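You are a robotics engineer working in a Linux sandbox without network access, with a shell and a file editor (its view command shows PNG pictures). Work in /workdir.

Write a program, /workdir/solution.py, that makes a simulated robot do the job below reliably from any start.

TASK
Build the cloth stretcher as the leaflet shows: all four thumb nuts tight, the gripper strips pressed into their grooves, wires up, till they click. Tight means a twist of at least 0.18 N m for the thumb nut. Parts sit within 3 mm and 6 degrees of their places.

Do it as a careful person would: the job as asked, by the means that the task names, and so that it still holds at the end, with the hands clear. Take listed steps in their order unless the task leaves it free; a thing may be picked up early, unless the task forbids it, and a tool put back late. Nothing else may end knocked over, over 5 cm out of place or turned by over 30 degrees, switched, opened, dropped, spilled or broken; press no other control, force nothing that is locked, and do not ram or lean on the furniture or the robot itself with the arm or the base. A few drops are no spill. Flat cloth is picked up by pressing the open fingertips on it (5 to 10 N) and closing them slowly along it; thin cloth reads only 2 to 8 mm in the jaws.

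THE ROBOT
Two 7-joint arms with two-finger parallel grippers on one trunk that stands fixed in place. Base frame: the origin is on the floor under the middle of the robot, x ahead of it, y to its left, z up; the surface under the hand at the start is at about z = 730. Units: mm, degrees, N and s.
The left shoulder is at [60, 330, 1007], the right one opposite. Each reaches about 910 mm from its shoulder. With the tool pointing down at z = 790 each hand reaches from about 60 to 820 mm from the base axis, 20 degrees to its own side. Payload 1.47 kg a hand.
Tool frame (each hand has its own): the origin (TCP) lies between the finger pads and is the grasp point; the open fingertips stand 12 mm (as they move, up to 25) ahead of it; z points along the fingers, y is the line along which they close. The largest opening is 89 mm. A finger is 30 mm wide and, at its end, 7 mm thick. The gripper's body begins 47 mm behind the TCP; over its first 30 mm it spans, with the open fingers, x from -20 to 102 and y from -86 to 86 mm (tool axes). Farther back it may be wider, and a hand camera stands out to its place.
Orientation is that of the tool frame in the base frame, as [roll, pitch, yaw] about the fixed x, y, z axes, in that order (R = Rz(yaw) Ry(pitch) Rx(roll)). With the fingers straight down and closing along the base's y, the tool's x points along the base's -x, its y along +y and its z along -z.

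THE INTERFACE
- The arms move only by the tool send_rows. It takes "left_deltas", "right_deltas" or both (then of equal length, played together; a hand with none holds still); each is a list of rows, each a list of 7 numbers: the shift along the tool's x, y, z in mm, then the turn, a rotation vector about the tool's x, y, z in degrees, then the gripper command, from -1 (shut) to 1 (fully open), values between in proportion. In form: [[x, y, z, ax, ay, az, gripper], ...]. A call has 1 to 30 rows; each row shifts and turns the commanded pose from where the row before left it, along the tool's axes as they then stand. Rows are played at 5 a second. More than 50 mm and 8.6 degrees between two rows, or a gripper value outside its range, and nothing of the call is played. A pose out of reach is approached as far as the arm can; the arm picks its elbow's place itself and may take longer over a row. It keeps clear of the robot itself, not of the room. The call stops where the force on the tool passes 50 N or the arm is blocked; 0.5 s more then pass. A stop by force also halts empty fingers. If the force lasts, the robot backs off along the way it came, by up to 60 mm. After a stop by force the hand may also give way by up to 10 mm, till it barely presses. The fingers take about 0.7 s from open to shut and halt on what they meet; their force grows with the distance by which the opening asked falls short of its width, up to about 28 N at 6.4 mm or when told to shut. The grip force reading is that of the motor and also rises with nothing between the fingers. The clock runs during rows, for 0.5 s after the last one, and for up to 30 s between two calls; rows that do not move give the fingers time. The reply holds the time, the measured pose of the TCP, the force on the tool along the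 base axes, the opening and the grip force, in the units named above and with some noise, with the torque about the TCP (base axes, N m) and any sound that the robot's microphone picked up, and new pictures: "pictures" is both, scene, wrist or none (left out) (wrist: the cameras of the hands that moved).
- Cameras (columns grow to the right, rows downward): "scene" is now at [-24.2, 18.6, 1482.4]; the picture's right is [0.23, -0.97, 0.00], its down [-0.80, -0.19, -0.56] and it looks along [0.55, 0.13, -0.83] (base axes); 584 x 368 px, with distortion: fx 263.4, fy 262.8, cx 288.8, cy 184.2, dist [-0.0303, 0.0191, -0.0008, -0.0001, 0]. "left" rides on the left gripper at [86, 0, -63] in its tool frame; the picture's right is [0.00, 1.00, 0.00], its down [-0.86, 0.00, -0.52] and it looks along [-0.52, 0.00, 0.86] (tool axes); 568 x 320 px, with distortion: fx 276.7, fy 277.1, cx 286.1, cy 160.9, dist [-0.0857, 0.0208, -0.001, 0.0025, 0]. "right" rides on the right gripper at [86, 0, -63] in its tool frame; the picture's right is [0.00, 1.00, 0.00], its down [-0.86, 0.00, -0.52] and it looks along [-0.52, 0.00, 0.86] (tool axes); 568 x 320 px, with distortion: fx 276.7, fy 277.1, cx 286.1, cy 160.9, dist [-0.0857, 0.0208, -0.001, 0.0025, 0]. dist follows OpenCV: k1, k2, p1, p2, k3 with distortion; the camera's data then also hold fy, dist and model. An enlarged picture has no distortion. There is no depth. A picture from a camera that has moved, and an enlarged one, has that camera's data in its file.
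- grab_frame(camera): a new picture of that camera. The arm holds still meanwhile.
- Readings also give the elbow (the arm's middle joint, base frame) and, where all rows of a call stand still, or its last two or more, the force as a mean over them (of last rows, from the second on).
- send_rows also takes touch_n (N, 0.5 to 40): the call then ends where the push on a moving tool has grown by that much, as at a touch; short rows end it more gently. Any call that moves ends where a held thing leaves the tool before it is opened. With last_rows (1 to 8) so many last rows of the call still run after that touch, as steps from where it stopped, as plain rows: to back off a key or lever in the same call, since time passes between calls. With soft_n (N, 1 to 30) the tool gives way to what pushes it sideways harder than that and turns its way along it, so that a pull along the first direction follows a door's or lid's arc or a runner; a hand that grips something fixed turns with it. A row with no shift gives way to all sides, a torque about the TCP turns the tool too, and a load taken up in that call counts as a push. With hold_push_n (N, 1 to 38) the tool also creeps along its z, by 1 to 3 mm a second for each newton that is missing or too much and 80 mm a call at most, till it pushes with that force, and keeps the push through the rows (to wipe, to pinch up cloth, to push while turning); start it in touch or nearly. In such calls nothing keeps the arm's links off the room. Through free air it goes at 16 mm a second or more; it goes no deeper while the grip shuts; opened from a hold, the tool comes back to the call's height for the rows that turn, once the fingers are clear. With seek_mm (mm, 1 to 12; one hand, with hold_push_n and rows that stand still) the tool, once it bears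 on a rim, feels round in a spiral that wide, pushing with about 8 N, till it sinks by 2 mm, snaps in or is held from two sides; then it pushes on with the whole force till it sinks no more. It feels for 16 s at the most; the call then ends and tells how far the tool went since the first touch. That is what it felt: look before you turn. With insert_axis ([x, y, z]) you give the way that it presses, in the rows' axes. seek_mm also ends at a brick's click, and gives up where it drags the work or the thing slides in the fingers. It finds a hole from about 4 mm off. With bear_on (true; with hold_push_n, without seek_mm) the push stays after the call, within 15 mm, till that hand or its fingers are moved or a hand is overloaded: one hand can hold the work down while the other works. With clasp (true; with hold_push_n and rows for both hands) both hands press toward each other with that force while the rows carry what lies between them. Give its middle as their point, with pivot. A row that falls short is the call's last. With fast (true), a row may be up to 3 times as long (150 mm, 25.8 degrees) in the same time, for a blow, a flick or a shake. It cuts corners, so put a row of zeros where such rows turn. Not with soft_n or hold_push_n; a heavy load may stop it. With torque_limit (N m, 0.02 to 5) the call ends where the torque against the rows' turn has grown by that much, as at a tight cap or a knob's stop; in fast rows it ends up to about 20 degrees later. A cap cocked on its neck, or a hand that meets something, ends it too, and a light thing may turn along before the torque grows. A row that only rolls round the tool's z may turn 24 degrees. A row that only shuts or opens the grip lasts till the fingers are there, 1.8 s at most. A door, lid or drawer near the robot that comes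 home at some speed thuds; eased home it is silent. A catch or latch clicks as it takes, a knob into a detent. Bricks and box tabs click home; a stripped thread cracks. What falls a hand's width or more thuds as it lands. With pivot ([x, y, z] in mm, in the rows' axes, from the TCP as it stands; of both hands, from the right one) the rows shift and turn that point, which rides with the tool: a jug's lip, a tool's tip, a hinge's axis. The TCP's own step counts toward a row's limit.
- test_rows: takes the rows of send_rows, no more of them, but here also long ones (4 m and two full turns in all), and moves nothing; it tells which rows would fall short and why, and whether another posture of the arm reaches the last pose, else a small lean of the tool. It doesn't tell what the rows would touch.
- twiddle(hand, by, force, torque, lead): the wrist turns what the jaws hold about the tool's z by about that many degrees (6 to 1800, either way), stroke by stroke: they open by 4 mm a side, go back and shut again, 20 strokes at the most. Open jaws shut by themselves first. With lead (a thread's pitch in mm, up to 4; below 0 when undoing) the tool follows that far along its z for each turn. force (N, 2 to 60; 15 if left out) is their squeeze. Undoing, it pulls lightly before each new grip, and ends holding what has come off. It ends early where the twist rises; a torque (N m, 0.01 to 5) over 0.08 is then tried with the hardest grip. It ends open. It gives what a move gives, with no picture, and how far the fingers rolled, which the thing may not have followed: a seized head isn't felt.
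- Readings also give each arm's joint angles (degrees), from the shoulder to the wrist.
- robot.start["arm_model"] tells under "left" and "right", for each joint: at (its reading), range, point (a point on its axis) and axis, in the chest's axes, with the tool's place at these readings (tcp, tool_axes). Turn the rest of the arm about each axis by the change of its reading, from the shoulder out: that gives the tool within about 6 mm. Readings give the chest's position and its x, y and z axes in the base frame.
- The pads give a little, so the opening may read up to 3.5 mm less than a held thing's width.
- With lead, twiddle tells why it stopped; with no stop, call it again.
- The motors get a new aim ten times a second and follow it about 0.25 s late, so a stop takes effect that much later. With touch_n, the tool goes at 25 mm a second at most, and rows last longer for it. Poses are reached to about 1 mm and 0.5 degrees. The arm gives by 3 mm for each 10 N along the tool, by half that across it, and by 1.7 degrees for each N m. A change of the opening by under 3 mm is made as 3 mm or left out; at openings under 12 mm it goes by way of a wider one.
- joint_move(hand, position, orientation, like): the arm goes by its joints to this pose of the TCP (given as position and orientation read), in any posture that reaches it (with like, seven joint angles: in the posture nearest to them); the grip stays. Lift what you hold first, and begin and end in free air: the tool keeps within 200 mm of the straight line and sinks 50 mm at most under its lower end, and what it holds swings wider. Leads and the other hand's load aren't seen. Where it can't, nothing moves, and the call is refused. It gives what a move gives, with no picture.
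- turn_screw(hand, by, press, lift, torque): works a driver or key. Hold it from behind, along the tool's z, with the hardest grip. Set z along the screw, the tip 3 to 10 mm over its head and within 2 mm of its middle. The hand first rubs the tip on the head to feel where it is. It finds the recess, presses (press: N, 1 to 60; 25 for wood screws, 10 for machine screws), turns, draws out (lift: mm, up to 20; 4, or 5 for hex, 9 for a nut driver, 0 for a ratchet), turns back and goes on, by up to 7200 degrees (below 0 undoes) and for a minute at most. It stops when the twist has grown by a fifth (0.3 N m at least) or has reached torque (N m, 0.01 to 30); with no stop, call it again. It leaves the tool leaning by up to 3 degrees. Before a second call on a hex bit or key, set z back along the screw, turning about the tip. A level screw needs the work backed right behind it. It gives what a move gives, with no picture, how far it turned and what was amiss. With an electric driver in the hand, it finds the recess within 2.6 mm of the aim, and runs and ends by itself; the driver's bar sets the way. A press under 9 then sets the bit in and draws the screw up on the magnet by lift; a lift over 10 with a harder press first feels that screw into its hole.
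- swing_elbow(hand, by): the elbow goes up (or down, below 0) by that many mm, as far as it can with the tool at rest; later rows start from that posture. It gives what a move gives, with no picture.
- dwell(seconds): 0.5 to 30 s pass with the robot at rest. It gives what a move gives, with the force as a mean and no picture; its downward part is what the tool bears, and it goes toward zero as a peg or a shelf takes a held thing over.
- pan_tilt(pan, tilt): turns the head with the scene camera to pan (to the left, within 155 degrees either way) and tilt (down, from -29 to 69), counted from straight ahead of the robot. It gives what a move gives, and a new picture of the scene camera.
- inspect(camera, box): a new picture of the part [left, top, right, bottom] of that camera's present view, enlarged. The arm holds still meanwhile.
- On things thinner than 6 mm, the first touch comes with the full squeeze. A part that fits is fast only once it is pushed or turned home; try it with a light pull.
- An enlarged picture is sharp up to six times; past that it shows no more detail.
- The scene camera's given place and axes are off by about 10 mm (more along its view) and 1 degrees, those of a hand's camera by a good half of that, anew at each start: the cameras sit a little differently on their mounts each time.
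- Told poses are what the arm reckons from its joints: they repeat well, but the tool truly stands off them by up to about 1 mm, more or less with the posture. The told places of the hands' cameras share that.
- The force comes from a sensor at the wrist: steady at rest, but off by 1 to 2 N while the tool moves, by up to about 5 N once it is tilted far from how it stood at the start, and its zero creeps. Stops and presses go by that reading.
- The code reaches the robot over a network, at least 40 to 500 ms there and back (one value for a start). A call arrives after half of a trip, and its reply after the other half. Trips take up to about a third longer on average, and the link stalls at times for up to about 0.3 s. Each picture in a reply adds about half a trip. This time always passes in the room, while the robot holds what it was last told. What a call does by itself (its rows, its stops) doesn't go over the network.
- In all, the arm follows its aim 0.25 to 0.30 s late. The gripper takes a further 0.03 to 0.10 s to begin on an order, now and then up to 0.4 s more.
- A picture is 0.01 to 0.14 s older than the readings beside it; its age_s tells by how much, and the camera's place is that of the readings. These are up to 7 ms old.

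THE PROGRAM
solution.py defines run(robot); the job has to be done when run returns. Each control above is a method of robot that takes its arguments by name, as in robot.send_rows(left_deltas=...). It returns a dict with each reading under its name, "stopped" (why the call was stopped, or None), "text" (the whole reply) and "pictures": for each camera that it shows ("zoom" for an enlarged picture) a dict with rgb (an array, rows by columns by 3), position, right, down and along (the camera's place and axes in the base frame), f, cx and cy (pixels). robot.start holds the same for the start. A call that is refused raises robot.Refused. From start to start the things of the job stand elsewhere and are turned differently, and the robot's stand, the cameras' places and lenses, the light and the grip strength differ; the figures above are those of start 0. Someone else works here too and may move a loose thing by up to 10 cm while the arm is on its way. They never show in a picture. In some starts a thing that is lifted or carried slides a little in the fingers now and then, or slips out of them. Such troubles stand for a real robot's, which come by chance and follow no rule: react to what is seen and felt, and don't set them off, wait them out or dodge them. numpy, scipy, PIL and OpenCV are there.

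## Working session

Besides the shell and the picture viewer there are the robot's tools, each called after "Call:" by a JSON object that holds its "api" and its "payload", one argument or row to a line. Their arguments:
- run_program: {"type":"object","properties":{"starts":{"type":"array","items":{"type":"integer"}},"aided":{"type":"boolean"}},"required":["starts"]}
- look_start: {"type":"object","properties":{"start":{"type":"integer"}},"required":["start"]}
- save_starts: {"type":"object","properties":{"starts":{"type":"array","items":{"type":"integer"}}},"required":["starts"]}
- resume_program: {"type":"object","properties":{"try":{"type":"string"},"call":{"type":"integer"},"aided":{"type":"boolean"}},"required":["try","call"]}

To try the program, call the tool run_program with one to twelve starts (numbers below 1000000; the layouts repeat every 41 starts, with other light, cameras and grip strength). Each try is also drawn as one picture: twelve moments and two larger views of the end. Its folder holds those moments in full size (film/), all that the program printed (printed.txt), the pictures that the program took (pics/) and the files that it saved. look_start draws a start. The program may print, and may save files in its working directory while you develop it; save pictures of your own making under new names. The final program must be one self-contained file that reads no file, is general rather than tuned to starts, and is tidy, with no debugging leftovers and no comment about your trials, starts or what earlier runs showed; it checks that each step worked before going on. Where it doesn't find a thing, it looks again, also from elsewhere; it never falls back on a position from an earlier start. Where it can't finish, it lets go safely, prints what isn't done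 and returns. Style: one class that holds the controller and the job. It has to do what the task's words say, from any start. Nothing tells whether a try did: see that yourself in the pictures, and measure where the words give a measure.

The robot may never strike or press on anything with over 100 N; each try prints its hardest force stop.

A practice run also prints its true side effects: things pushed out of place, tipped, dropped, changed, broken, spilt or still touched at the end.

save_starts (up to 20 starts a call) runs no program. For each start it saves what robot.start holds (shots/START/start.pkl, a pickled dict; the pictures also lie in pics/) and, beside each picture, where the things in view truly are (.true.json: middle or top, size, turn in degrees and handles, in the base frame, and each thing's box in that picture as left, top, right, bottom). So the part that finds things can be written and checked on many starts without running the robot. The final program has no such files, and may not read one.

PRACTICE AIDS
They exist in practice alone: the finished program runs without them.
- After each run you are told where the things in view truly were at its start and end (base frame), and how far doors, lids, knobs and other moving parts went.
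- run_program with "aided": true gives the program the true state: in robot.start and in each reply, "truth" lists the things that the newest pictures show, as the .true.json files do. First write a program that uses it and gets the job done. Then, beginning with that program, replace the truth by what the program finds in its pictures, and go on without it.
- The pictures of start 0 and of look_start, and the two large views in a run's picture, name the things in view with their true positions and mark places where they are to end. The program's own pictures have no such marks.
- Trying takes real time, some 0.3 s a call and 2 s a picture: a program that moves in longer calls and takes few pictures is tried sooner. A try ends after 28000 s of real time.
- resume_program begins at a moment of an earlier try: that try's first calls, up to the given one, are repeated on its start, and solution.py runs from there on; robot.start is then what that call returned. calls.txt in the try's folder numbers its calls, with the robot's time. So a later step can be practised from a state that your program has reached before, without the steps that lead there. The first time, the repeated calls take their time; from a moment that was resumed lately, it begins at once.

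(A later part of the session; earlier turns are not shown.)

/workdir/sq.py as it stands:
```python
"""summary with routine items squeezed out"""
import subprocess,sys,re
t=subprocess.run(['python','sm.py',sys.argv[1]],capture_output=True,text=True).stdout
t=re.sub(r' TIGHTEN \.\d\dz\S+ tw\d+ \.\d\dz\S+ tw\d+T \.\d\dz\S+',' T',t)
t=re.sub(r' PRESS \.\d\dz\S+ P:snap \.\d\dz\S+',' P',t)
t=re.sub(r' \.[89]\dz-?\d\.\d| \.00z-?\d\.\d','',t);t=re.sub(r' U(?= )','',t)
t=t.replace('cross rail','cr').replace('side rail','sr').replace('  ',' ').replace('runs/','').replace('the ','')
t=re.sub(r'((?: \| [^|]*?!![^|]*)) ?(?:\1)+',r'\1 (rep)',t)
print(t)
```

Call:
{"api": "run_program", "payload": {
  "starts": [24,26,28,68,90,61,62,63,64,70]
}}

```text
start 24: the program ran to its end; ended at 2254 s after 1081 calls; force stops 0; side effects: none; picture: runs/038_start24/film.png
truly, at the start (base frame, mm): side cheek middle [502.0, -88.0, 788.0], turned 0.0 degrees; side cheek middle [502.0, -142.0, 788.0], turned 0.0 degrees; brace middle [502.0, 261.0, 756.0], turned 0.0 degrees; cross rail middle [705.0, 446.0, 745.0], turned -56.0 degrees; cross rail middle [547.0, 418.0, 747.0], turned -90.0 degrees; side rail middle [472.0, 418.0, 747.0], turned -90.0 degrees; side rail middle [397.0, 418.0, 747.0], turned -90.0 degrees; thumb nut middle [354.0, -75.0, 745.0], turned 31.0 degrees; thumb nut middle [647.0, -153.0, 745.0], turned -75.0 degrees; thumb nut middle [457.0, -438.0, 737.0], turned 78.0 degrees; thumb nut middle [658.0, -76.0, 745.0], turned -4.0 degrees; gripper strip middle [590.0, -198.0, 746.0], turned 0.0 degrees; gripper strip middle [590.0, -248.0, 746.0], turned 0.0 degrees; gripper strip middle [526.0, -335.0, 746.0], turned -63.0 degrees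; gripper strip middle [309.0, -295.0, 738.0], turned 92.0 degrees; stretcher base middle [512.0, 90.0, 747.0], turned -90.0 degrees
truly, at the end (base frame, mm): side cheek middle [498.0, 183.0, 796.0], turned 0.0 degrees; side cheek middle [496.0, -17.0, 796.0], turned -1.0 degrees; brace middle [497.0, 83.0, 775.0], turned -90.0 degrees; cross rail middle [397.0, 85.0, 825.0], turned -90.0 degrees; cross rail middle [597.0, 83.0, 825.0], turned 90.0 degrees; side rail middle [498.0, 184.0, 825.0], turned 179.0 degrees; side rail middle [497.0, -17.0, 825.0], turned -1.0 degrees; thumb nut middle [598.0, 182.0, 841.0], turned 78.0 degrees; thumb nut middle [596.0, -18.0, 841.0], turned -148.0 degrees; thumb nut middle [398.0, 184.0, 841.0], turned -133.0 degrees; thumb nut middle [396.0, -16.0, 841.0], turned -21.0 degrees; gripper strip middle [497.0, -17.0, 837.0], turned -1.0 degrees; gripper strip middle [397.0, 85.0, 837.0], turned 90.0 degrees; gripper strip middle [498.0, 184.0, 837.0], turned -1.0 degrees; gripper strip middle [597.0, 83.0, 837.0], turned 90.0 degrees; yellow t-shirt middle [515.0, -760.0, 732.0], its own corners (two of the hem, then the upper outer ends) [[333.0, -895.0, 732.0], [333.0, -626.0, 735.0], [603.0, -551.0, 733.0], [603.0, -969.0, 733.0]], the middle of its top edge [676.0, -760.0, 732.0], 100% lying open
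The stretcher is built.

start 26: the program ran to its end; ended at 1801 s after 786 calls; force stops 0; side effects: none; picture: runs/038_start26/film.png
truly, at the start (base frame, mm): side cheek middle [552.0, 12.0, 788.0], turned 0.0 degrees; side cheek middle [552.0, -42.0, 788.0], turned 0.0 degrees; brace middle [552.0, 361.0, 756.0], turned 0.0 degrees; cross rail middle [672.0, 518.0, 747.0], turned -90.0 degrees; cross rail middle [597.0, 518.0, 747.0], turned -90.0 degrees; side rail middle [522.0, 518.0, 747.0], turned -90.0 degrees; side rail middle [433.0, 573.0, 747.0], turned -100.0 degrees; thumb nut middle [422.0, -259.0, 745.0], turned -132.0 degrees; thumb nut middle [526.0, -312.0, 737.0], turned 149.0 degrees; thumb nut middle [447.0, -84.0, 745.0], turned -95.0 degrees; thumb nut middle [495.0, -200.0, 745.0], turned 162.0 degrees; gripper strip middle [640.0, -98.0, 746.0], turned 0.0 degrees; gripper strip middle [656.0, -160.0, 746.0], turned -4.0 degrees; gripper strip middle [380.0, 86.0, 746.0], turned 86.0 degrees; gripper strip middle [844.0, -162.0, 738.0], turned -75.0 degrees; stretcher base middle [562.0, 190.0, 747.0], turned -90.0 degrees
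truly, at the end (base frame, mm): side cheek middle [554.0, 291.0, 796.0], turned 0.0 degrees; side cheek middle [552.0, 92.0, 796.0], turned 0.0 degrees; brace middle [553.0, 192.0, 775.0], turned 90.0 degrees; cross rail middle [453.0, 192.0, 825.0], turned -90.0 degrees; cross rail middle [654.0, 191.0, 825.0], turned -90.0 degrees; side rail middle [554.0, 292.0, 825.0], turned 180.0 degrees; side rail middle [553.0, 92.0, 825.0], turned 180.0 degrees; thumb nut middle [454.0, 292.0, 841.0], turned 3.0 degrees; thumb nut middle [652.0, 91.0, 841.0], turned 82.0 degrees; thumb nut middle [654.0, 291.0, 841.0], turned 16.0 degrees; thumb nut middle [452.0, 92.0, 841.0], turned -147.0 degrees; gripper strip middle [453.0, 192.0, 837.0], turned 90.0 degrees; gripper strip middle [554.0, 292.0, 837.0], turned 0.0 degrees; gripper strip middle [553.0, 92.0, 837.0], turned 180.0 degrees; gripper strip middle [654.0, 191.0, 837.0], turned -90.0 degrees; yellow t-shirt middle [565.0, -660.0, 732.0], its own corners (two of the hem, then the upper outer ends) [[383.0, -795.0, 732.0], [383.0, -526.0, 735.0], [653.0, -451.0, 733.0], [653.0, -869.0, 733.0]], the middle of its top edge [726.0, -660.0, 732.0], 100% lying open
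The stretcher is built.

start 28: the program ran to its end; ended at 1847 s after 797 calls; force stops 0; side effects: none; picture: runs/038_start28/film.png
truly, at the start (base frame, mm): side cheek middle [552.0, -88.0, 788.0], turned 0.0 degrees; side cheek middle [552.0, -142.0, 788.0], turned 0.0 degrees; brace middle [472.0, 261.0, 756.0], turned 8.0 degrees; cross rail middle [739.0, 486.0, 745.0], turned -102.0 degrees; cross rail middle [597.0, 418.0, 747.0], turned -90.0 degrees; side rail middle [529.0, 500.0, 747.0], turned 81.0 degrees; side rail middle [396.0, 452.0, 747.0], turned -87.0 degrees; thumb nut middle [479.0, -311.0, 745.0], turned -120.0 degrees; thumb nut middle [394.0, -148.0, 745.0], turned -43.0 degrees; thumb nut middle [593.0, -366.0, 742.0], turned -4.0 degrees; thumb nut middle [610.0, -413.0, 737.0], turned 79.0 degrees; gripper strip middle [611.0, -191.0, 746.0], turned 169.0 degrees; gripper strip middle [645.0, -277.0, 746.0], turned -144.0 degrees; gripper strip middle [488.0, -409.0, 738.0], turned -180.0 degrees; gripper strip middle [464.0, -248.0, 746.0], turned 0.0 degrees; stretcher base middle [562.0, 90.0, 747.0], turned -90.0 degrees
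truly, at the end (base frame, mm): side cheek middle [562.0, -9.0, 796.0], turned 1.0 degrees; side cheek middle [559.0, 190.0, 796.0], turned 1.0 degrees; brace middle [560.0, 90.0, 775.0], turned -89.0 degrees; cross rail middle [460.0, 89.0, 825.0], turned 91.0 degrees; cross rail middle [661.0, 92.0, 825.0], turned 91.0 degrees; side rail middle [563.0, -9.0, 825.0], turned 1.0 degrees; side rail middle [559.0, 191.0, 825.0], turned -179.0 degrees; thumb nut middle [459.0, 189.0, 841.0], turned -84.0 degrees; thumb nut middle [462.0, -10.0, 841.0], turned -120.0 degrees; thumb nut middle [659.0, 192.0, 841.0], turned 42.0 degrees; thumb nut middle [662.0, -8.0, 841.0], turned 116.0 degrees; gripper strip middle [460.0, 89.0, 837.0], turned -89.0 degrees; gripper strip middle [559.0, 191.0, 837.0], turned -179.0 degrees; gripper strip middle [661.0, 92.0, 837.0], turned 91.0 degrees; gripper strip middle [563.0, -9.0, 837.0], turned 1.0 degrees
The stretcher is built.

start 68: the program ran to its end; ended at 1662 s after 816 calls; force stops 0; side effects: none; picture: runs/038_start68/film.png
truly, at the start (base frame, mm): side cheek middle [502.0, -38.0, 788.0], turned 0.0 degrees; side cheek middle [502.0, -92.0, 788.0], turned 0.0 degrees; brace middle [502.0, 311.0, 756.0], turned 0.0 degrees; cross rail middle [695.0, 468.0, 746.0], turned 157.0 degrees; cross rail middle [547.0, 468.0, 747.0], turned -90.0 degrees; side rail middle [472.0, 468.0, 747.0], turned -90.0 degrees; side rail middle [380.0, 566.0, 747.0], turned -97.0 degrees; thumb nut middle [645.0, -41.0, 745.0], turned 100.0 degrees; thumb nut middle [381.0, -189.0, 745.0], turned 55.0 degrees; thumb nut middle [343.0, -109.0, 745.0], turned -3.0 degrees; thumb nut middle [517.0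, -244.0, 745.0], turned -158.0 degrees; gripper strip middle [590.0, -148.0, 746.0], turned 0.0 degrees; gripper strip middle [590.0, -198.0, 746.0], turned 0.0 degrees; gripper strip middle [557.0, -375.0, 738.0], turned 161.0 degrees; gripper strip middle [318.0, 55.0, 743.0], turned 100.0 degrees; stretcher base middle [512.0, 140.0, 747.0], turned -90.0 degrees
truly, at the end (base frame, mm): side cheek middle [510.0, 238.0, 796.0], turned 1.0 degrees; side cheek middle [513.0, 39.0, 796.0], turned 1.0 degrees; brace middle [512.0, 139.0, 775.0], turned -89.0 degrees; cross rail middle [411.0, 137.0, 825.0], turned 91.0 degrees; cross rail middle [612.0, 139.0, 825.0], turned -89.0 degrees; side rail middle [511.0, 238.0, 825.0], turned -179.0 degrees; side rail middle [513.0, 38.0, 825.0], turned -179.0 degrees; thumb nut middle [410.0, 237.0, 841.0], turned -162.0 degrees; thumb nut middle [413.0, 38.0, 841.0], turned 1.0 degrees; thumb nut middle [610.0, 239.0, 841.0], turned 51.0 degrees; thumb nut middle [613.0, 40.0, 841.0], turned 105.0 degrees; gripper strip middle [411.0, 137.0, 837.0], turned 91.0 degrees; gripper strip middle [612.0, 139.0, 837.0], turned 91.0 degrees; gripper strip middle [511.0, 238.0, 837.0], turned -179.0 degrees; gripper strip middle [513.0, 38.0, 837.0], turned 0.0 degrees; yellow t-shirt middle [515.0, -710.0, 732.0], its own corners (two of the hem, then the upper outer ends) [[333.0, -845.0, 732.0], [333.0, -576.0, 735.0], [603.0, -501.0, 733.0], [603.0, -919.0, 733.0]], the middle of its top edge [676.0, -710.0, 732.0], 100% lying open
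The stretcher is built.

start 90: the program ran to its end; ended at 5177 s after 1386 calls; force stops 0; side effects: none; picture: runs/038_start90/film.png
truly, at the start (base frame, mm): side cheek middle [402.0, -188.0, 788.0], turned 0.0 degrees; side cheek middle [402.0, -242.0, 788.0], turned 0.0 degrees; brace middle [402.0, 161.0, 756.0], turned 0.0 degrees; cross rail middle [598.0, 287.0, 746.0], turned 6.0 degrees; cross rail middle [447.0, 318.0, 747.0], turned -90.0 degrees; side rail middle [372.0, 318.0, 747.0], turned -90.0 degrees; side rail middle [297.0, 318.0, 747.0], turned -90.0 degrees; thumb nut middle [503.0, -467.0, 741.0], turned -167.0 degrees; thumb nut middle [335.0, -376.0, 745.0], turned -118.0 degrees; thumb nut middle [706.0, -322.0, 737.0], turned 2.0 degrees; thumb nut middle [616.0, -306.0, 737.0], turned -135.0 degrees; gripper strip middle [490.0, -298.0, 746.0], turned 0.0 degrees; gripper strip middle [455.0, -345.0, 746.0], turned 168.0 degrees; gripper strip middle [210.0, -221.0, 738.0], turned 88.0 degrees; gripper strip middle [390.0, -482.0, 743.0], turned 157.0 degrees; stretcher base middle [412.0, -10.0, 747.0], turned -90.0 degrees
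truly, at the end (base frame, mm): side cheek middle [401.0, 85.0, 796.0], turned -1.0 degrees; side cheek middle [400.0, -115.0, 796.0], turned -1.0 degrees; brace middle [401.0, -15.0, 775.0], turned -91.0 degrees; cross rail middle [300.0, -15.0, 825.0], turned -90.0 degrees; cross rail middle [501.0, -16.0, 825.0], turned 90.0 degrees; side rail middle [401.0, 85.0, 825.0], turned 180.0 degrees; side rail middle [400.0, -115.0, 825.0], turned 179.0 degrees; thumb nut middle [501.0, 84.0, 841.0], turned -108.0 degrees; thumb nut middle [500.0, -116.0, 841.0], turned -89.0 degrees; thumb nut middle [300.0, -114.0, 841.0], turned -3.0 degrees; thumb nut middle [301.0, 86.0, 841.0], turned -132.0 degrees; gripper strip middle [401.0, 85.0, 837.0], turned 0.0 degrees; gripper strip middle [400.0, -115.0, 837.0], turned 179.0 degrees; gripper strip middle [300.0, -15.0, 837.0], turned 90.0 degrees; gripper strip middle [501.0, -16.0, 837.0], turned -90.0 degrees; thread reel middle [527.0, -590.0, 751.0], turned -90.0 degrees
The stretcher is built.

start 61: the program ran to its end; ended at 1919 s after 791 calls; force stops 0; side effects: none; picture: runs/038_start61/film.png
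truly, at the start (base frame, mm): side cheek middle [652.0, -88.0, 788.0], turned 0.0 degrees; side cheek middle [652.0, -142.0, 788.0], turned 0.0 degrees; brace middle [652.0, 261.0, 756.0], turned 0.0 degrees; cross rail middle [772.0, 418.0, 747.0], turned -90.0 degrees; cross rail middle [697.0, 418.0, 747.0], turned -90.0 degrees; side rail middle [622.0, 418.0, 747.0], turned -90.0 degrees; side rail middle [518.0, 507.0, 747.0], turned 101.0 degrees; thumb nut middle [736.0, -321.0, 745.0], turned 83.0 degrees; thumb nut middle [586.0, -400.0, 737.0], turned 153.0 degrees; thumb nut middle [811.0, -122.0, 745.0], turned 170.0 degrees; thumb nut middle [723.0, -412.0, 737.0], turned 41.0 degrees; gripper strip middle [740.0, -198.0, 746.0], turned 0.0 degrees; gripper strip middle [740.0, -248.0, 746.0], turned 0.0 degrees; gripper strip middle [490.0, -86.0, 746.0], turned -96.0 degrees; gripper strip middle [564.0, -248.0, 746.0], turned 0.0 degrees; yellow t-shirt middle [666.0, -760.0, 732.0], its own corners (two of the hem, then the upper outer ends) [[483.0, -895.0, 732.0], [484.0, -626.0, 735.0], [753.0, -551.0, 733.0], [753.0, -969.0, 733.0]], the middle of its top edge [826.0, -760.0, 732.0], 100% lying open
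truly, at the end (base frame, mm): side cheek middle [655.0, -12.0, 796.0], turned -1.0 degrees; side cheek middle [658.0, 188.0, 796.0], turned -1.0 degrees; brace middle [657.0, 88.0, 775.0], turned -91.0 degrees; cross rail middle [757.0, 87.0, 825.0], turned -91.0 degrees; cross rail middle [557.0, 89.0, 825.0], turned 89.0 degrees; side rail middle [658.0, 189.0, 825.0], turned 179.0 degrees; side rail middle [656.0, -12.0, 825.0], turned -1.0 degrees; thumb nut middle [558.0, 190.0, 841.0], turned 121.0 degrees; thumb nut middle [755.0, -13.0, 841.0], turned 65.0 degrees; thumb nut middle [555.0, -10.0, 841.0], turned -33.0 degrees; thumb nut middle [758.0, 187.0, 841.0], turned 0.0 degrees; gripper strip middle [658.0, 189.0, 837.0], turned -1.0 degrees; gripper strip middle [757.0, 87.0, 837.0], turned 89.0 degrees; gripper strip middle [557.0, 89.0, 837.0], turned 89.0 degrees; gripper strip middle [656.0, -12.0, 837.0], turned -1.0 degrees
The stretcher is built.

start 62: the program ran to its end; ended at 1904 s after 810 calls; force stops 0; side effects: none; picture: runs/038_start62/film.png
truly, at the start (base frame, mm): side cheek middle [552.0, -138.0, 788.0], turned 0.0 degrees; side cheek middle [552.0, -192.0, 788.0], turned 0.0 degrees; brace middle [505.0, 209.0, 756.0], turned -177.0 degrees; cross rail middle [752.0, 363.0, 746.0], turned 4.0 degrees; cross rail middle [597.0, 368.0, 747.0], turned -90.0 degrees; side rail middle [479.0, 421.0, 747.0], turned 80.0 degrees; side rail middle [374.0, 428.0, 746.0], turned 93.0 degrees; thumb nut middle [858.0, -247.0, 737.0], turned 51.0 degrees; thumb nut middle [367.0, -152.0, 741.0], turned 66.0 degrees; thumb nut middle [666.0, -371.0, 745.0], turned 156.0 degrees; thumb nut middle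 [687.0, -451.0, 737.0], turned -66.0 degrees; gripper strip middle [640.0, -248.0, 746.0], turned 0.0 degrees; gripper strip middle [640.0, -298.0, 746.0], turned 0.0 degrees; gripper strip middle [446.0, -398.0, 746.0], turned -82.0 degrees; gripper strip middle [456.0, -301.0, 746.0], turned 0.0 degrees; stretcher base middle [562.0, 40.0, 747.0], turned -90.0 degrees
truly, at the end (base frame, mm): side cheek middle [566.0, -60.0, 796.0], turned 0.0 degrees; side cheek middle [565.0, 139.0, 796.0], turned 0.0 degrees; brace middle [565.0, 40.0, 775.0], turned 90.0 degrees; cross rail middle [665.0, 40.0, 825.0], turned -90.0 degrees; cross rail middle [465.0, 39.0, 825.0], turned -90.0 degrees; side rail middle [564.0, 140.0, 825.0], turned 0.0 degrees; side rail middle [566.0, -60.0, 825.0], turned -180.0 degrees; thumb nut middle [665.0, 140.0, 841.0], turned 160.0 degrees; thumb nut middle [466.0, -61.0, 841.0], turned -51.0 degrees; thumb nut middle [465.0, 139.0, 841.0], turned -170.0 degrees; thumb nut middle [666.0, -60.0, 841.0], turned -156.0 degrees; gripper strip middle [566.0, -60.0, 837.0], turned 0.0 degrees; gripper strip middle [665.0, 40.0, 837.0], turned 91.0 degrees; gripper strip middle [564.0, 140.0, 837.0], turned -180.0 degrees; gripper strip middle [465.0, 39.0, 837.0], turned 90.0 degrees
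The stretcher is built.

start 63: the program ran to its end; ended at 1841 s after 850 calls; force stops 0; side effects: none; picture: runs/038_start63/film.png
truly, at the start (base frame, mm): side cheek middle [502.0, -138.0, 788.0], turned 0.0 degrees; side cheek middle [502.0, -192.0, 788.0], turned 0.0 degrees; brace middle [502.0, 211.0, 756.0], turned 0.0 degrees; cross rail middle [699.0, 373.0, 745.0], turned 133.0 degrees; cross rail middle [547.0, 368.0, 747.0], turned -90.0 degrees; side rail middle [472.0, 368.0, 747.0], turned -90.0 degrees; side rail middle [360.0, 446.0, 747.0], turned 76.0 degrees; thumb nut middle [330.0, -349.0, 745.0], turned -49.0 degrees; thumb nut middle [624.0, -387.0, 745.0], turned 116.0 degrees; thumb nut middle [514.0, -471.0, 737.0], turned 169.0 degrees; thumb nut middle [718.0, -445.0, 737.0], turned -20.0 degrees; gripper strip middle [590.0, -248.0, 746.0], turned 0.0 degrees; gripper strip middle [590.0, -298.0, 746.0], turned 0.0 degrees; gripper strip middle [397.0, -280.0, 746.0], turned 23.0 degrees; gripper strip middle [800.0, -277.0, 738.0], turned 145.0 degrees; stretcher base middle [512.0, 40.0, 747.0], turned -90.0 degrees
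truly, at the end (base frame, mm): side cheek middle [513.0, 138.0, 796.0], turned -1.0 degrees; side cheek middle [511.0, -62.0, 796.0], turned -1.0 degrees; brace middle [512.0, 38.0, 775.0], turned -90.0 degrees; cross rail middle [412.0, 38.0, 825.0], turned 90.0 degrees; cross rail middle [612.0, 37.0, 825.0], turned 90.0 degrees; side rail middle [513.0, 138.0, 825.0], turned 180.0 degrees; side rail middle [511.0, -62.0, 825.0], turned 0.0 degrees; thumb nut middle [611.0, -63.0, 841.0], turned -159.0 degrees; thumb nut middle [413.0, 139.0, 841.0], turned 133.0 degrees; thumb nut middle [411.0, -61.0, 841.0], turned 71.0 degrees; thumb nut middle [613.0, 137.0, 841.0], turned -88.0 degrees; gripper strip middle [412.0, 38.0, 837.0], turned 90.0 degrees; gripper strip middle [513.0, 138.0, 837.0], turned 0.0 degrees; gripper strip middle [511.0, -62.0, 837.0], turned 0.0 degrees; gripper strip middle [612.0, 37.0, 837.0], turned -90.0 degrees; yellow t-shirt middle [515.0, -810.0, 732.0], its own corners (two of the hem, then the upper outer ends) [[333.0, -945.0, 732.0], [333.0, -676.0, 735.0], [603.0, -601.0, 733.0], [603.0, -1019.0, 733.0]], the middle of its top edge [676.0, -810.0, 732.0], 100% lying open
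The stretcher is built.

start 64: the program ran to its end; ended at 1662 s after 814 calls; force stops 0; side effects: none; picture: runs/038_start64/film.png
truly, at the start (base frame, mm): side cheek middle [502.0, -88.0, 788.0], turned 0.0 degrees; side cheek middle [502.0, -142.0, 788.0], turned 0.0 degrees; brace middle [502.0, 261.0, 756.0], turned 0.0 degrees; cross rail middle [662.0, 444.0, 747.0], turned -75.0 degrees; cross rail middle [547.0, 418.0, 747.0], turned -90.0 degrees; side rail middle [472.0, 418.0, 747.0], turned -90.0 degrees; side rail middle [397.0, 418.0, 747.0], turned -90.0 degrees; thumb nut middle [661.0, -329.0, 745.0], turned -46.0 degrees; thumb nut middle [400.0, -358.0, 745.0], turned -175.0 degrees; thumb nut middle [608.0, -301.0, 745.0], turned -75.0 degrees; thumb nut middle [795.0, -264.0, 737.0], turned -173.0 degrees; gripper strip middle [590.0, -198.0, 746.0], turned 0.0 degrees; gripper strip middle [590.0, -248.0, 746.0], turned 0.0 degrees; gripper strip middle [421.0, -221.0, 746.0], turned 29.0 degrees; gripper strip middle [343.0, -351.0, 746.0], turned 88.0 degrees; stretcher base middle [512.0, 90.0, 747.0], turned -90.0 degrees
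truly, at the end (base frame, mm): side cheek middle [514.0, 186.0, 796.0], turned -1.0 degrees; side cheek middle [510.0, -13.0, 796.0], turned -1.0 degrees; brace middle [512.0, 86.0, 775.0], turned -91.0 degrees; cross rail middle [411.0, 90.0, 825.0], turned 89.0 degrees; cross rail middle [612.0, 85.0, 825.0], turned -91.0 degrees; side rail middle [510.0, -14.0, 825.0], turned 178.0 degrees; side rail middle [514.0, 187.0, 825.0], turned -1.0 degrees; thumb nut middle [410.0, -11.0, 841.0], turned -27.0 degrees; thumb nut middle [414.0, 189.0, 841.0], turned 76.0 degrees; thumb nut middle [610.0, -16.0, 841.0], turned -180.0 degrees; thumb nut middle [614.0, 184.0, 841.0], turned -62.0 degrees; gripper strip middle [411.0, 90.0, 837.0], turned 89.0 degrees; gripper strip middle [514.0, 187.0, 837.0], turned -1.0 degrees; gripper strip middle [510.0, -14.0, 837.0], turned -2.0 degrees; gripper strip middle [612.0, 85.0, 837.0], turned 89.0 degrees; yellow t-shirt middle [516.0, -760.0, 732.0], its own corners (two of the hem, then the upper outer ends) [[333.0, -895.0, 732.0], [334.0, -626.0, 735.0], [603.0, -551.0, 733.0], [603.0, -969.0, 733.0]], the middle of its top edge [676.0, -760.0, 732.0], 100% lying open
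The stretcher is built.

start 70: the program ran to its end; ended at 1635 s after 785 calls; force stops 0; side effects: none; picture: runs/038_start70/film.png
truly, at the start (base frame, mm): side cheek middle [602.0, 12.0, 788.0], turned 0.0 degrees; side cheek middle [602.0, -42.0, 788.0], turned 0.0 degrees; brace middle [602.0, 361.0, 756.0], turned 0.0 degrees; cross rail middle [766.0, 572.0, 747.0], turned -84.0 degrees; cross rail middle [647.0, 518.0, 747.0], turned -90.0 degrees; side rail middle [572.0, 518.0, 747.0], turned -90.0 degrees; side rail middle [475.0, 564.0, 747.0], turned 106.0 degrees; thumb nut middle [459.0, -49.0, 745.0], turned 90.0 degrees; thumb nut middle [802.0, -114.0, 737.0], turned 159.0 degrees; thumb nut middle [417.0, -113.0, 740.0], turned 120.0 degrees; thumb nut middle [646.0, -205.0, 745.0], turned -152.0 degrees; gripper strip middle [690.0, -98.0, 746.0], turned 0.0 degrees; gripper strip middle [690.0, -148.0, 746.0], turned 0.0 degrees; gripper strip middle [526.0, -335.0, 738.0], turned -27.0 degrees; gripper strip middle [537.0, -157.0, 746.0], turned 171.0 degrees; stretcher base middle [612.0, 190.0, 747.0], turned -90.0 degrees
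truly, at the end (base frame, mm): side cheek middle [610.0, 89.0, 796.0], turned 0.0 degrees; side cheek middle [610.0, 289.0, 796.0], turned 0.0 degrees; brace middle [610.0, 189.0, 775.0], turned 90.0 degrees; cross rail middle [711.0, 189.0, 825.0], turned -90.0 degrees; cross rail middle [510.0, 189.0, 825.0], turned -90.0 degrees; side rail middle [610.0, 290.0, 825.0], turned -180.0 degrees; side rail middle [611.0, 90.0, 825.0], turned 0.0 degrees; thumb nut middle [510.0, 289.0, 841.0], turned 74.0 degrees; thumb nut middle [710.0, 89.0, 841.0], turned -110.0 degrees; thumb nut middle [710.0, 289.0, 841.0], turned 20.0 degrees; thumb nut middle [510.0, 89.0, 841.0], turned -146.0 degrees; gripper strip middle [510.0, 189.0, 837.0], turned 90.0 degrees; gripper strip middle [711.0, 189.0, 837.0], turned -90.0 degrees; gripper strip middle [610.0, 290.0, 837.0], turned 0.0 degrees; gripper strip middle [611.0, 90.0, 837.0], turned -180.0 degrees
The stretcher is built.
```

```bash
cd /workdir && ls && python sq.py 038 | cut -c1-1100
```

```text
__pycache__
build.py
cal.pkl
core.py
ctx.sh
dev.py
devjob.py
e1.py
e10.py
e11.py
e12.py
e13.py
e14.py
e15.py
e16.py
e17.py
e18.py
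e19.py
e2.py
e20.py
e21.py
e22.py
e23.py
e24.py
e25.py
e3.py
e4.py
e5.py
e6.py
e7.py
e8.py
e9.py
ed.py
exp1.py
exp2.py
g1.py
g2.py
g3.py
g4.py
ins.py
kin0.py
lg.sh
mo1.pkl
mo2.pkl
mont.py
o1.py
o2.py
off.py
ol.py
pics
q.py
runs
sd.py
shots
show.py
show2.py
sm.py
sol_main.py
sol_stress.py
solution.py
sq.py
src
start0
t1.py
t10.py
t11.py
t12.py
t13.py
t14.py
t15.py
t16.py
t17.py
t18.py
t19.py
t2.py
t20.py
t21.py
t22.py
t23.py
t24.py
t25.py
t26.py
t27.py
t28.py
t29.py
t3.py
t30.py
t31.py
t32.py
t33.py
t34.py
t35.py
t36.py
t37.py
t38.py
t39.py
t4.py
t40.py
t41.py
t42.py
t43.py
t44.py
t45.py
t46.py
t47.py
t5.py
t6.py
t7.py
t8.py
t9.py
truth.py
v
vis0.py
038_start24 SWEEP (nut) ASIDE brace PD ASIDE nut PD | cheek: 10 p-0 | cheek: 7 p-0 | brace: 38 p16 p15 (ool went since first touch: [-6.2, 0.7, -0.8]) f-1 | cr: 0 | cr: 0 | sr: 0 | sr: 0 | nut: 11 p11 (ool went since first touch: [-2.3, 1.6, -0.4]) f6 T | nut: 11 p11 f6 T | nut: 11 p11 f6 T | nut: 11 p11 f6 T | strip: ASIDE strip ROLL PD 1 P | strip: 4 p3 P | strip: 5 p5 f2 P !!strip does not sit in its place!! ASIDE strip <819 heard: pop> PD | strip: 14 p15 (ol went since first touch: [-1.6, -0.5, -4.0]) f11 15 p14 (ol went since first touch: [-6.6, -2.8, -0.1]) f14 14 p13 (ol went since first touch: [-4.3, -2.5, -0.4]) f14 14 p14 (ol went since first touch: [-3.7, -2.8, -0.3]) f14 15 p13 (ol went since first touch: [-0.6, -0.3, -0.8]) f14 14 p14 f14 16 p14 f6 5 p4 !!strip does not go into its place!! PD | strip: 1 P | strip: 2 P END cpu 330.04 real 2750.41
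038_start26 ASIDE brace PD | cheek: 1 | cheek: 1 | brace: 16 p16 (ool went since first touch: [-7.5, 3.6, -0.5]) f0 | cr: 0 | cr: 0 | sr: 11 p0 | sr: -0 | nut: 7 T | nut: 11 p11 (ool went since first touch: [0.2, -2.2, -1.7]) f5 T | nut: 10 p6 T | nut: ASIDE nut PD 11 p11 f6 T | strip: 2 P | strip: 7 p6 f2 P | strip: 2 P | strip: ASIDE strip <704 stopped in row 4 (right hand): held thing left tool;> !!strip slipped out of fingers!! | strip: ASIDE strip PD 2 P END cpu 152.62 real 1913.32
038_start28 | cheek: 5 p-0 | cheek: 13 p1 | brace: 42 p18 p18 f-2 | cr: 1 | cr: 1 | sr: 1 | sr: <300 heard: thud | stopped in row 9 (left hand): held thing l> !!sr slipped out of fingers!! | sr: 1 | nut: 6 T | nut: 7 .74z6.3 T | nut: ASIDE nut PD 11 p12 f7 T | nut: 6 T | strip: 1 P | strip: 2 P | strip: <657 stopped in row 4 (right hand): held thing left tool;> !!strip slipped out of fingers!! | strip: 5 p4 f1 PRESS P:snap | strip: 8 p6 p5 f1 P END cpu 155.05 real 1969.47
038_start61 ASIDE brace PD ASIDE strip PD | cheek: 10 p0 | cheek: 10 p0 | brace: 1 SLIDE [-80. -20.] | cr: 1 | cr: -0 | sr: 1 | sr: 7 p7 (tool went since first touch: [-0.9, 2.8, 0.5]) f1 | nut: ASIDE nut PD 11 p11 (ool went since first touch: [-0.3, 1.4, -5.6]) f5 T | nut: 11 p12 f6 T | nut: 10 p6 T | nut: ASIDE nut PD 7 T | strip: 1 P | strip: 2 P | strip: 2 P | strip: 1 P SLIDE [72.59 14.29] END cpu 132.92 real 1962.03
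038_start62 ASIDE brace PD | cheek: 5 p-0 | cheek: 11 p-0 | brace: 42 p1 | cr: -0 | cr: 0 | sr: 0 | sr: 1 | nut: ASIDE nut PD !!nut is no longer where it was!! | nut: 11 p11 (ol went since first touch: [-2.1, -0.4, -6.7]) f4 T | nut: 11 p11 f6 T | nut: 11 p11 f6 T | nut: ASIDE nut PD 6 T | strip: 5 p6 (ol went since first touch: [-3.0, -0.3, -3.8]) f2 P | strip: 5 p1 P | strip: 5 p1 P | strip: 0 PRESS P:[-4.9 .79z-0.5 P:snap END cpu 133.66 real 2033.60
038_start63 ASIDE brace PD | cheek: 6 p0 | cheek: 8 p3 13 p9 p9 8 p5 0 | brace: 15 p1 | cr: 0 | cr: 0 | sr: 0 | sr: 1 | nut: 12 p12 f6 T | nut: 11 p11 f6 T | nut: <489 heard: thud | stopped in row 14 (right hand): held thing> !!nut slipped out of fingers!! | nut: 6 T | nut: ASIDE nut PD 11 p7 T | strip: 3 p3 P | strip: 5 p5 (ool went since first touch: [-2.5, 3.3, -2.7]) f2 5 p5 f1 P | strip: 3 P | strip: 5 p5 f1 P END cpu 143.29 real 2006.91
038_start64 ASIDE brace <60 stopped in row 6 (left hand): held thing left tool; > !!brace slipped out of fingers!! ASIDE brace PD | cheek: 0 | cheek: 2 p0 | brace: 37 p1 | cr: 3 | cr: -0 | sr: 10 p0 | sr: 11 p-0 | nut: <369 heard: thud | stopped in row 16 (right hand): held thing> !!nut slipped out of fingers!! | nut: ASIDE nut PD 6 T | nut: 6 T | nut: 10 p7 T | nut: ASIDE nut PD 7 T | strip: 1 P | strip: 7 p4 p2 P | strip: 1 P | strip: 6 p6 f1 P END cpu 166.86 real 1830.57
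038_start68 SWEEP (nut) ASIDE brace PD | cheek: 1 | cheek: 1 | brace: 42 p41 f27 p41 f28 p42 f18 p18 f1 | cr: 1 | cr: 0 | sr: 5 p0 | sr: <360 heard: thud | stopped in row 9 (left hand): held thing l> !!sr slipped out of fingers!! | sr: 5 p-0 | nut: 6 T | nut: 6 T | nut: 6 T | nut: 11 p6 T | strip: 4 P | strip: 6 p6 f2 P | strip: 4 p2 PRESS P:snap | strip: 2 PRESS P:snap END cpu 199.42 real 1886.09
038_start70 ASIDE brace PD | cheek: 0 | cheek: 11 p1 | brace: 1 | cr: 0 | cr: ASIDE cr PD 1 | sr: 0 | sr: 5 p5 -0 | nut: 6 T | nut: ASIDE nut PD !!fingers did not close well on nut!! | nut: 11 p12 f6 T | nut: 6 .78z5.7 T | nut: ASIDE nut PD 11 p10 f6 T | strip: 2 P | strip: 2 P | strip: 3 P | strip: 3 p2 P END cpu 131.65 real 1782.20
038_start90 ASIDE brace PD | cheek: 1 | cheek: 1 | brace: <159 heard: thud | stopped in row 7 (left hand): held thing l> !!brace slipped out of fingers!! | brace: 15 p14 f1 | cr: 0 | cr: 0 | sr: 6 p6 (ool went since first touch: [-1.8, 2.3, -0.4]) f-0 | sr: <338 arm would meet other arm; short by 3.0 mm and 8.0 d> <339 arm would meet other arm; short by 3.0 mm and 9.0 d> <345 arm would meet other arm; short by 11.0 mm and 10.0> <346 arm would meet other arm; short by 10.0 mm and 9.0 > <347 arm would meet other arm; short by 20.0 mm and 0.0 > 22 p20 p19 f-0 | nut: 10 p6 .76z6.8 T | nut: ASIDE nut PD <453 heard: thud | stopped in row 7 (right hand): held thing > !!nut slipped out of fingers!! | nut: 12 p7 T | nut: 13 p13 f2 .69z-0.1 TIGHTEN .75z-1.4 tw1150 tw1140 .76z-1.6 tw1140 .77z-1.5 tw1140 .76z-0.5 tw1140 .78z-2.0 tw1140 tw1140 !!nut does not get tight!! TIGHTEN .70z-0.1 tw1170 .73z-0.3 tw1170 .79z-0.5 tw1170 .77z-0.7 tw1170 .77z-0.4 tw1170 .66z-0.2 tw1170 .73z-1.1 tw1170 !!nut does not get tight!! TIGHTEN .73z-0.4 tw1170 .76z-0.6 tw1170 .78z-0.8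 tw1170 .77z-0.6 tw1170 .69z-0.3 tw
```

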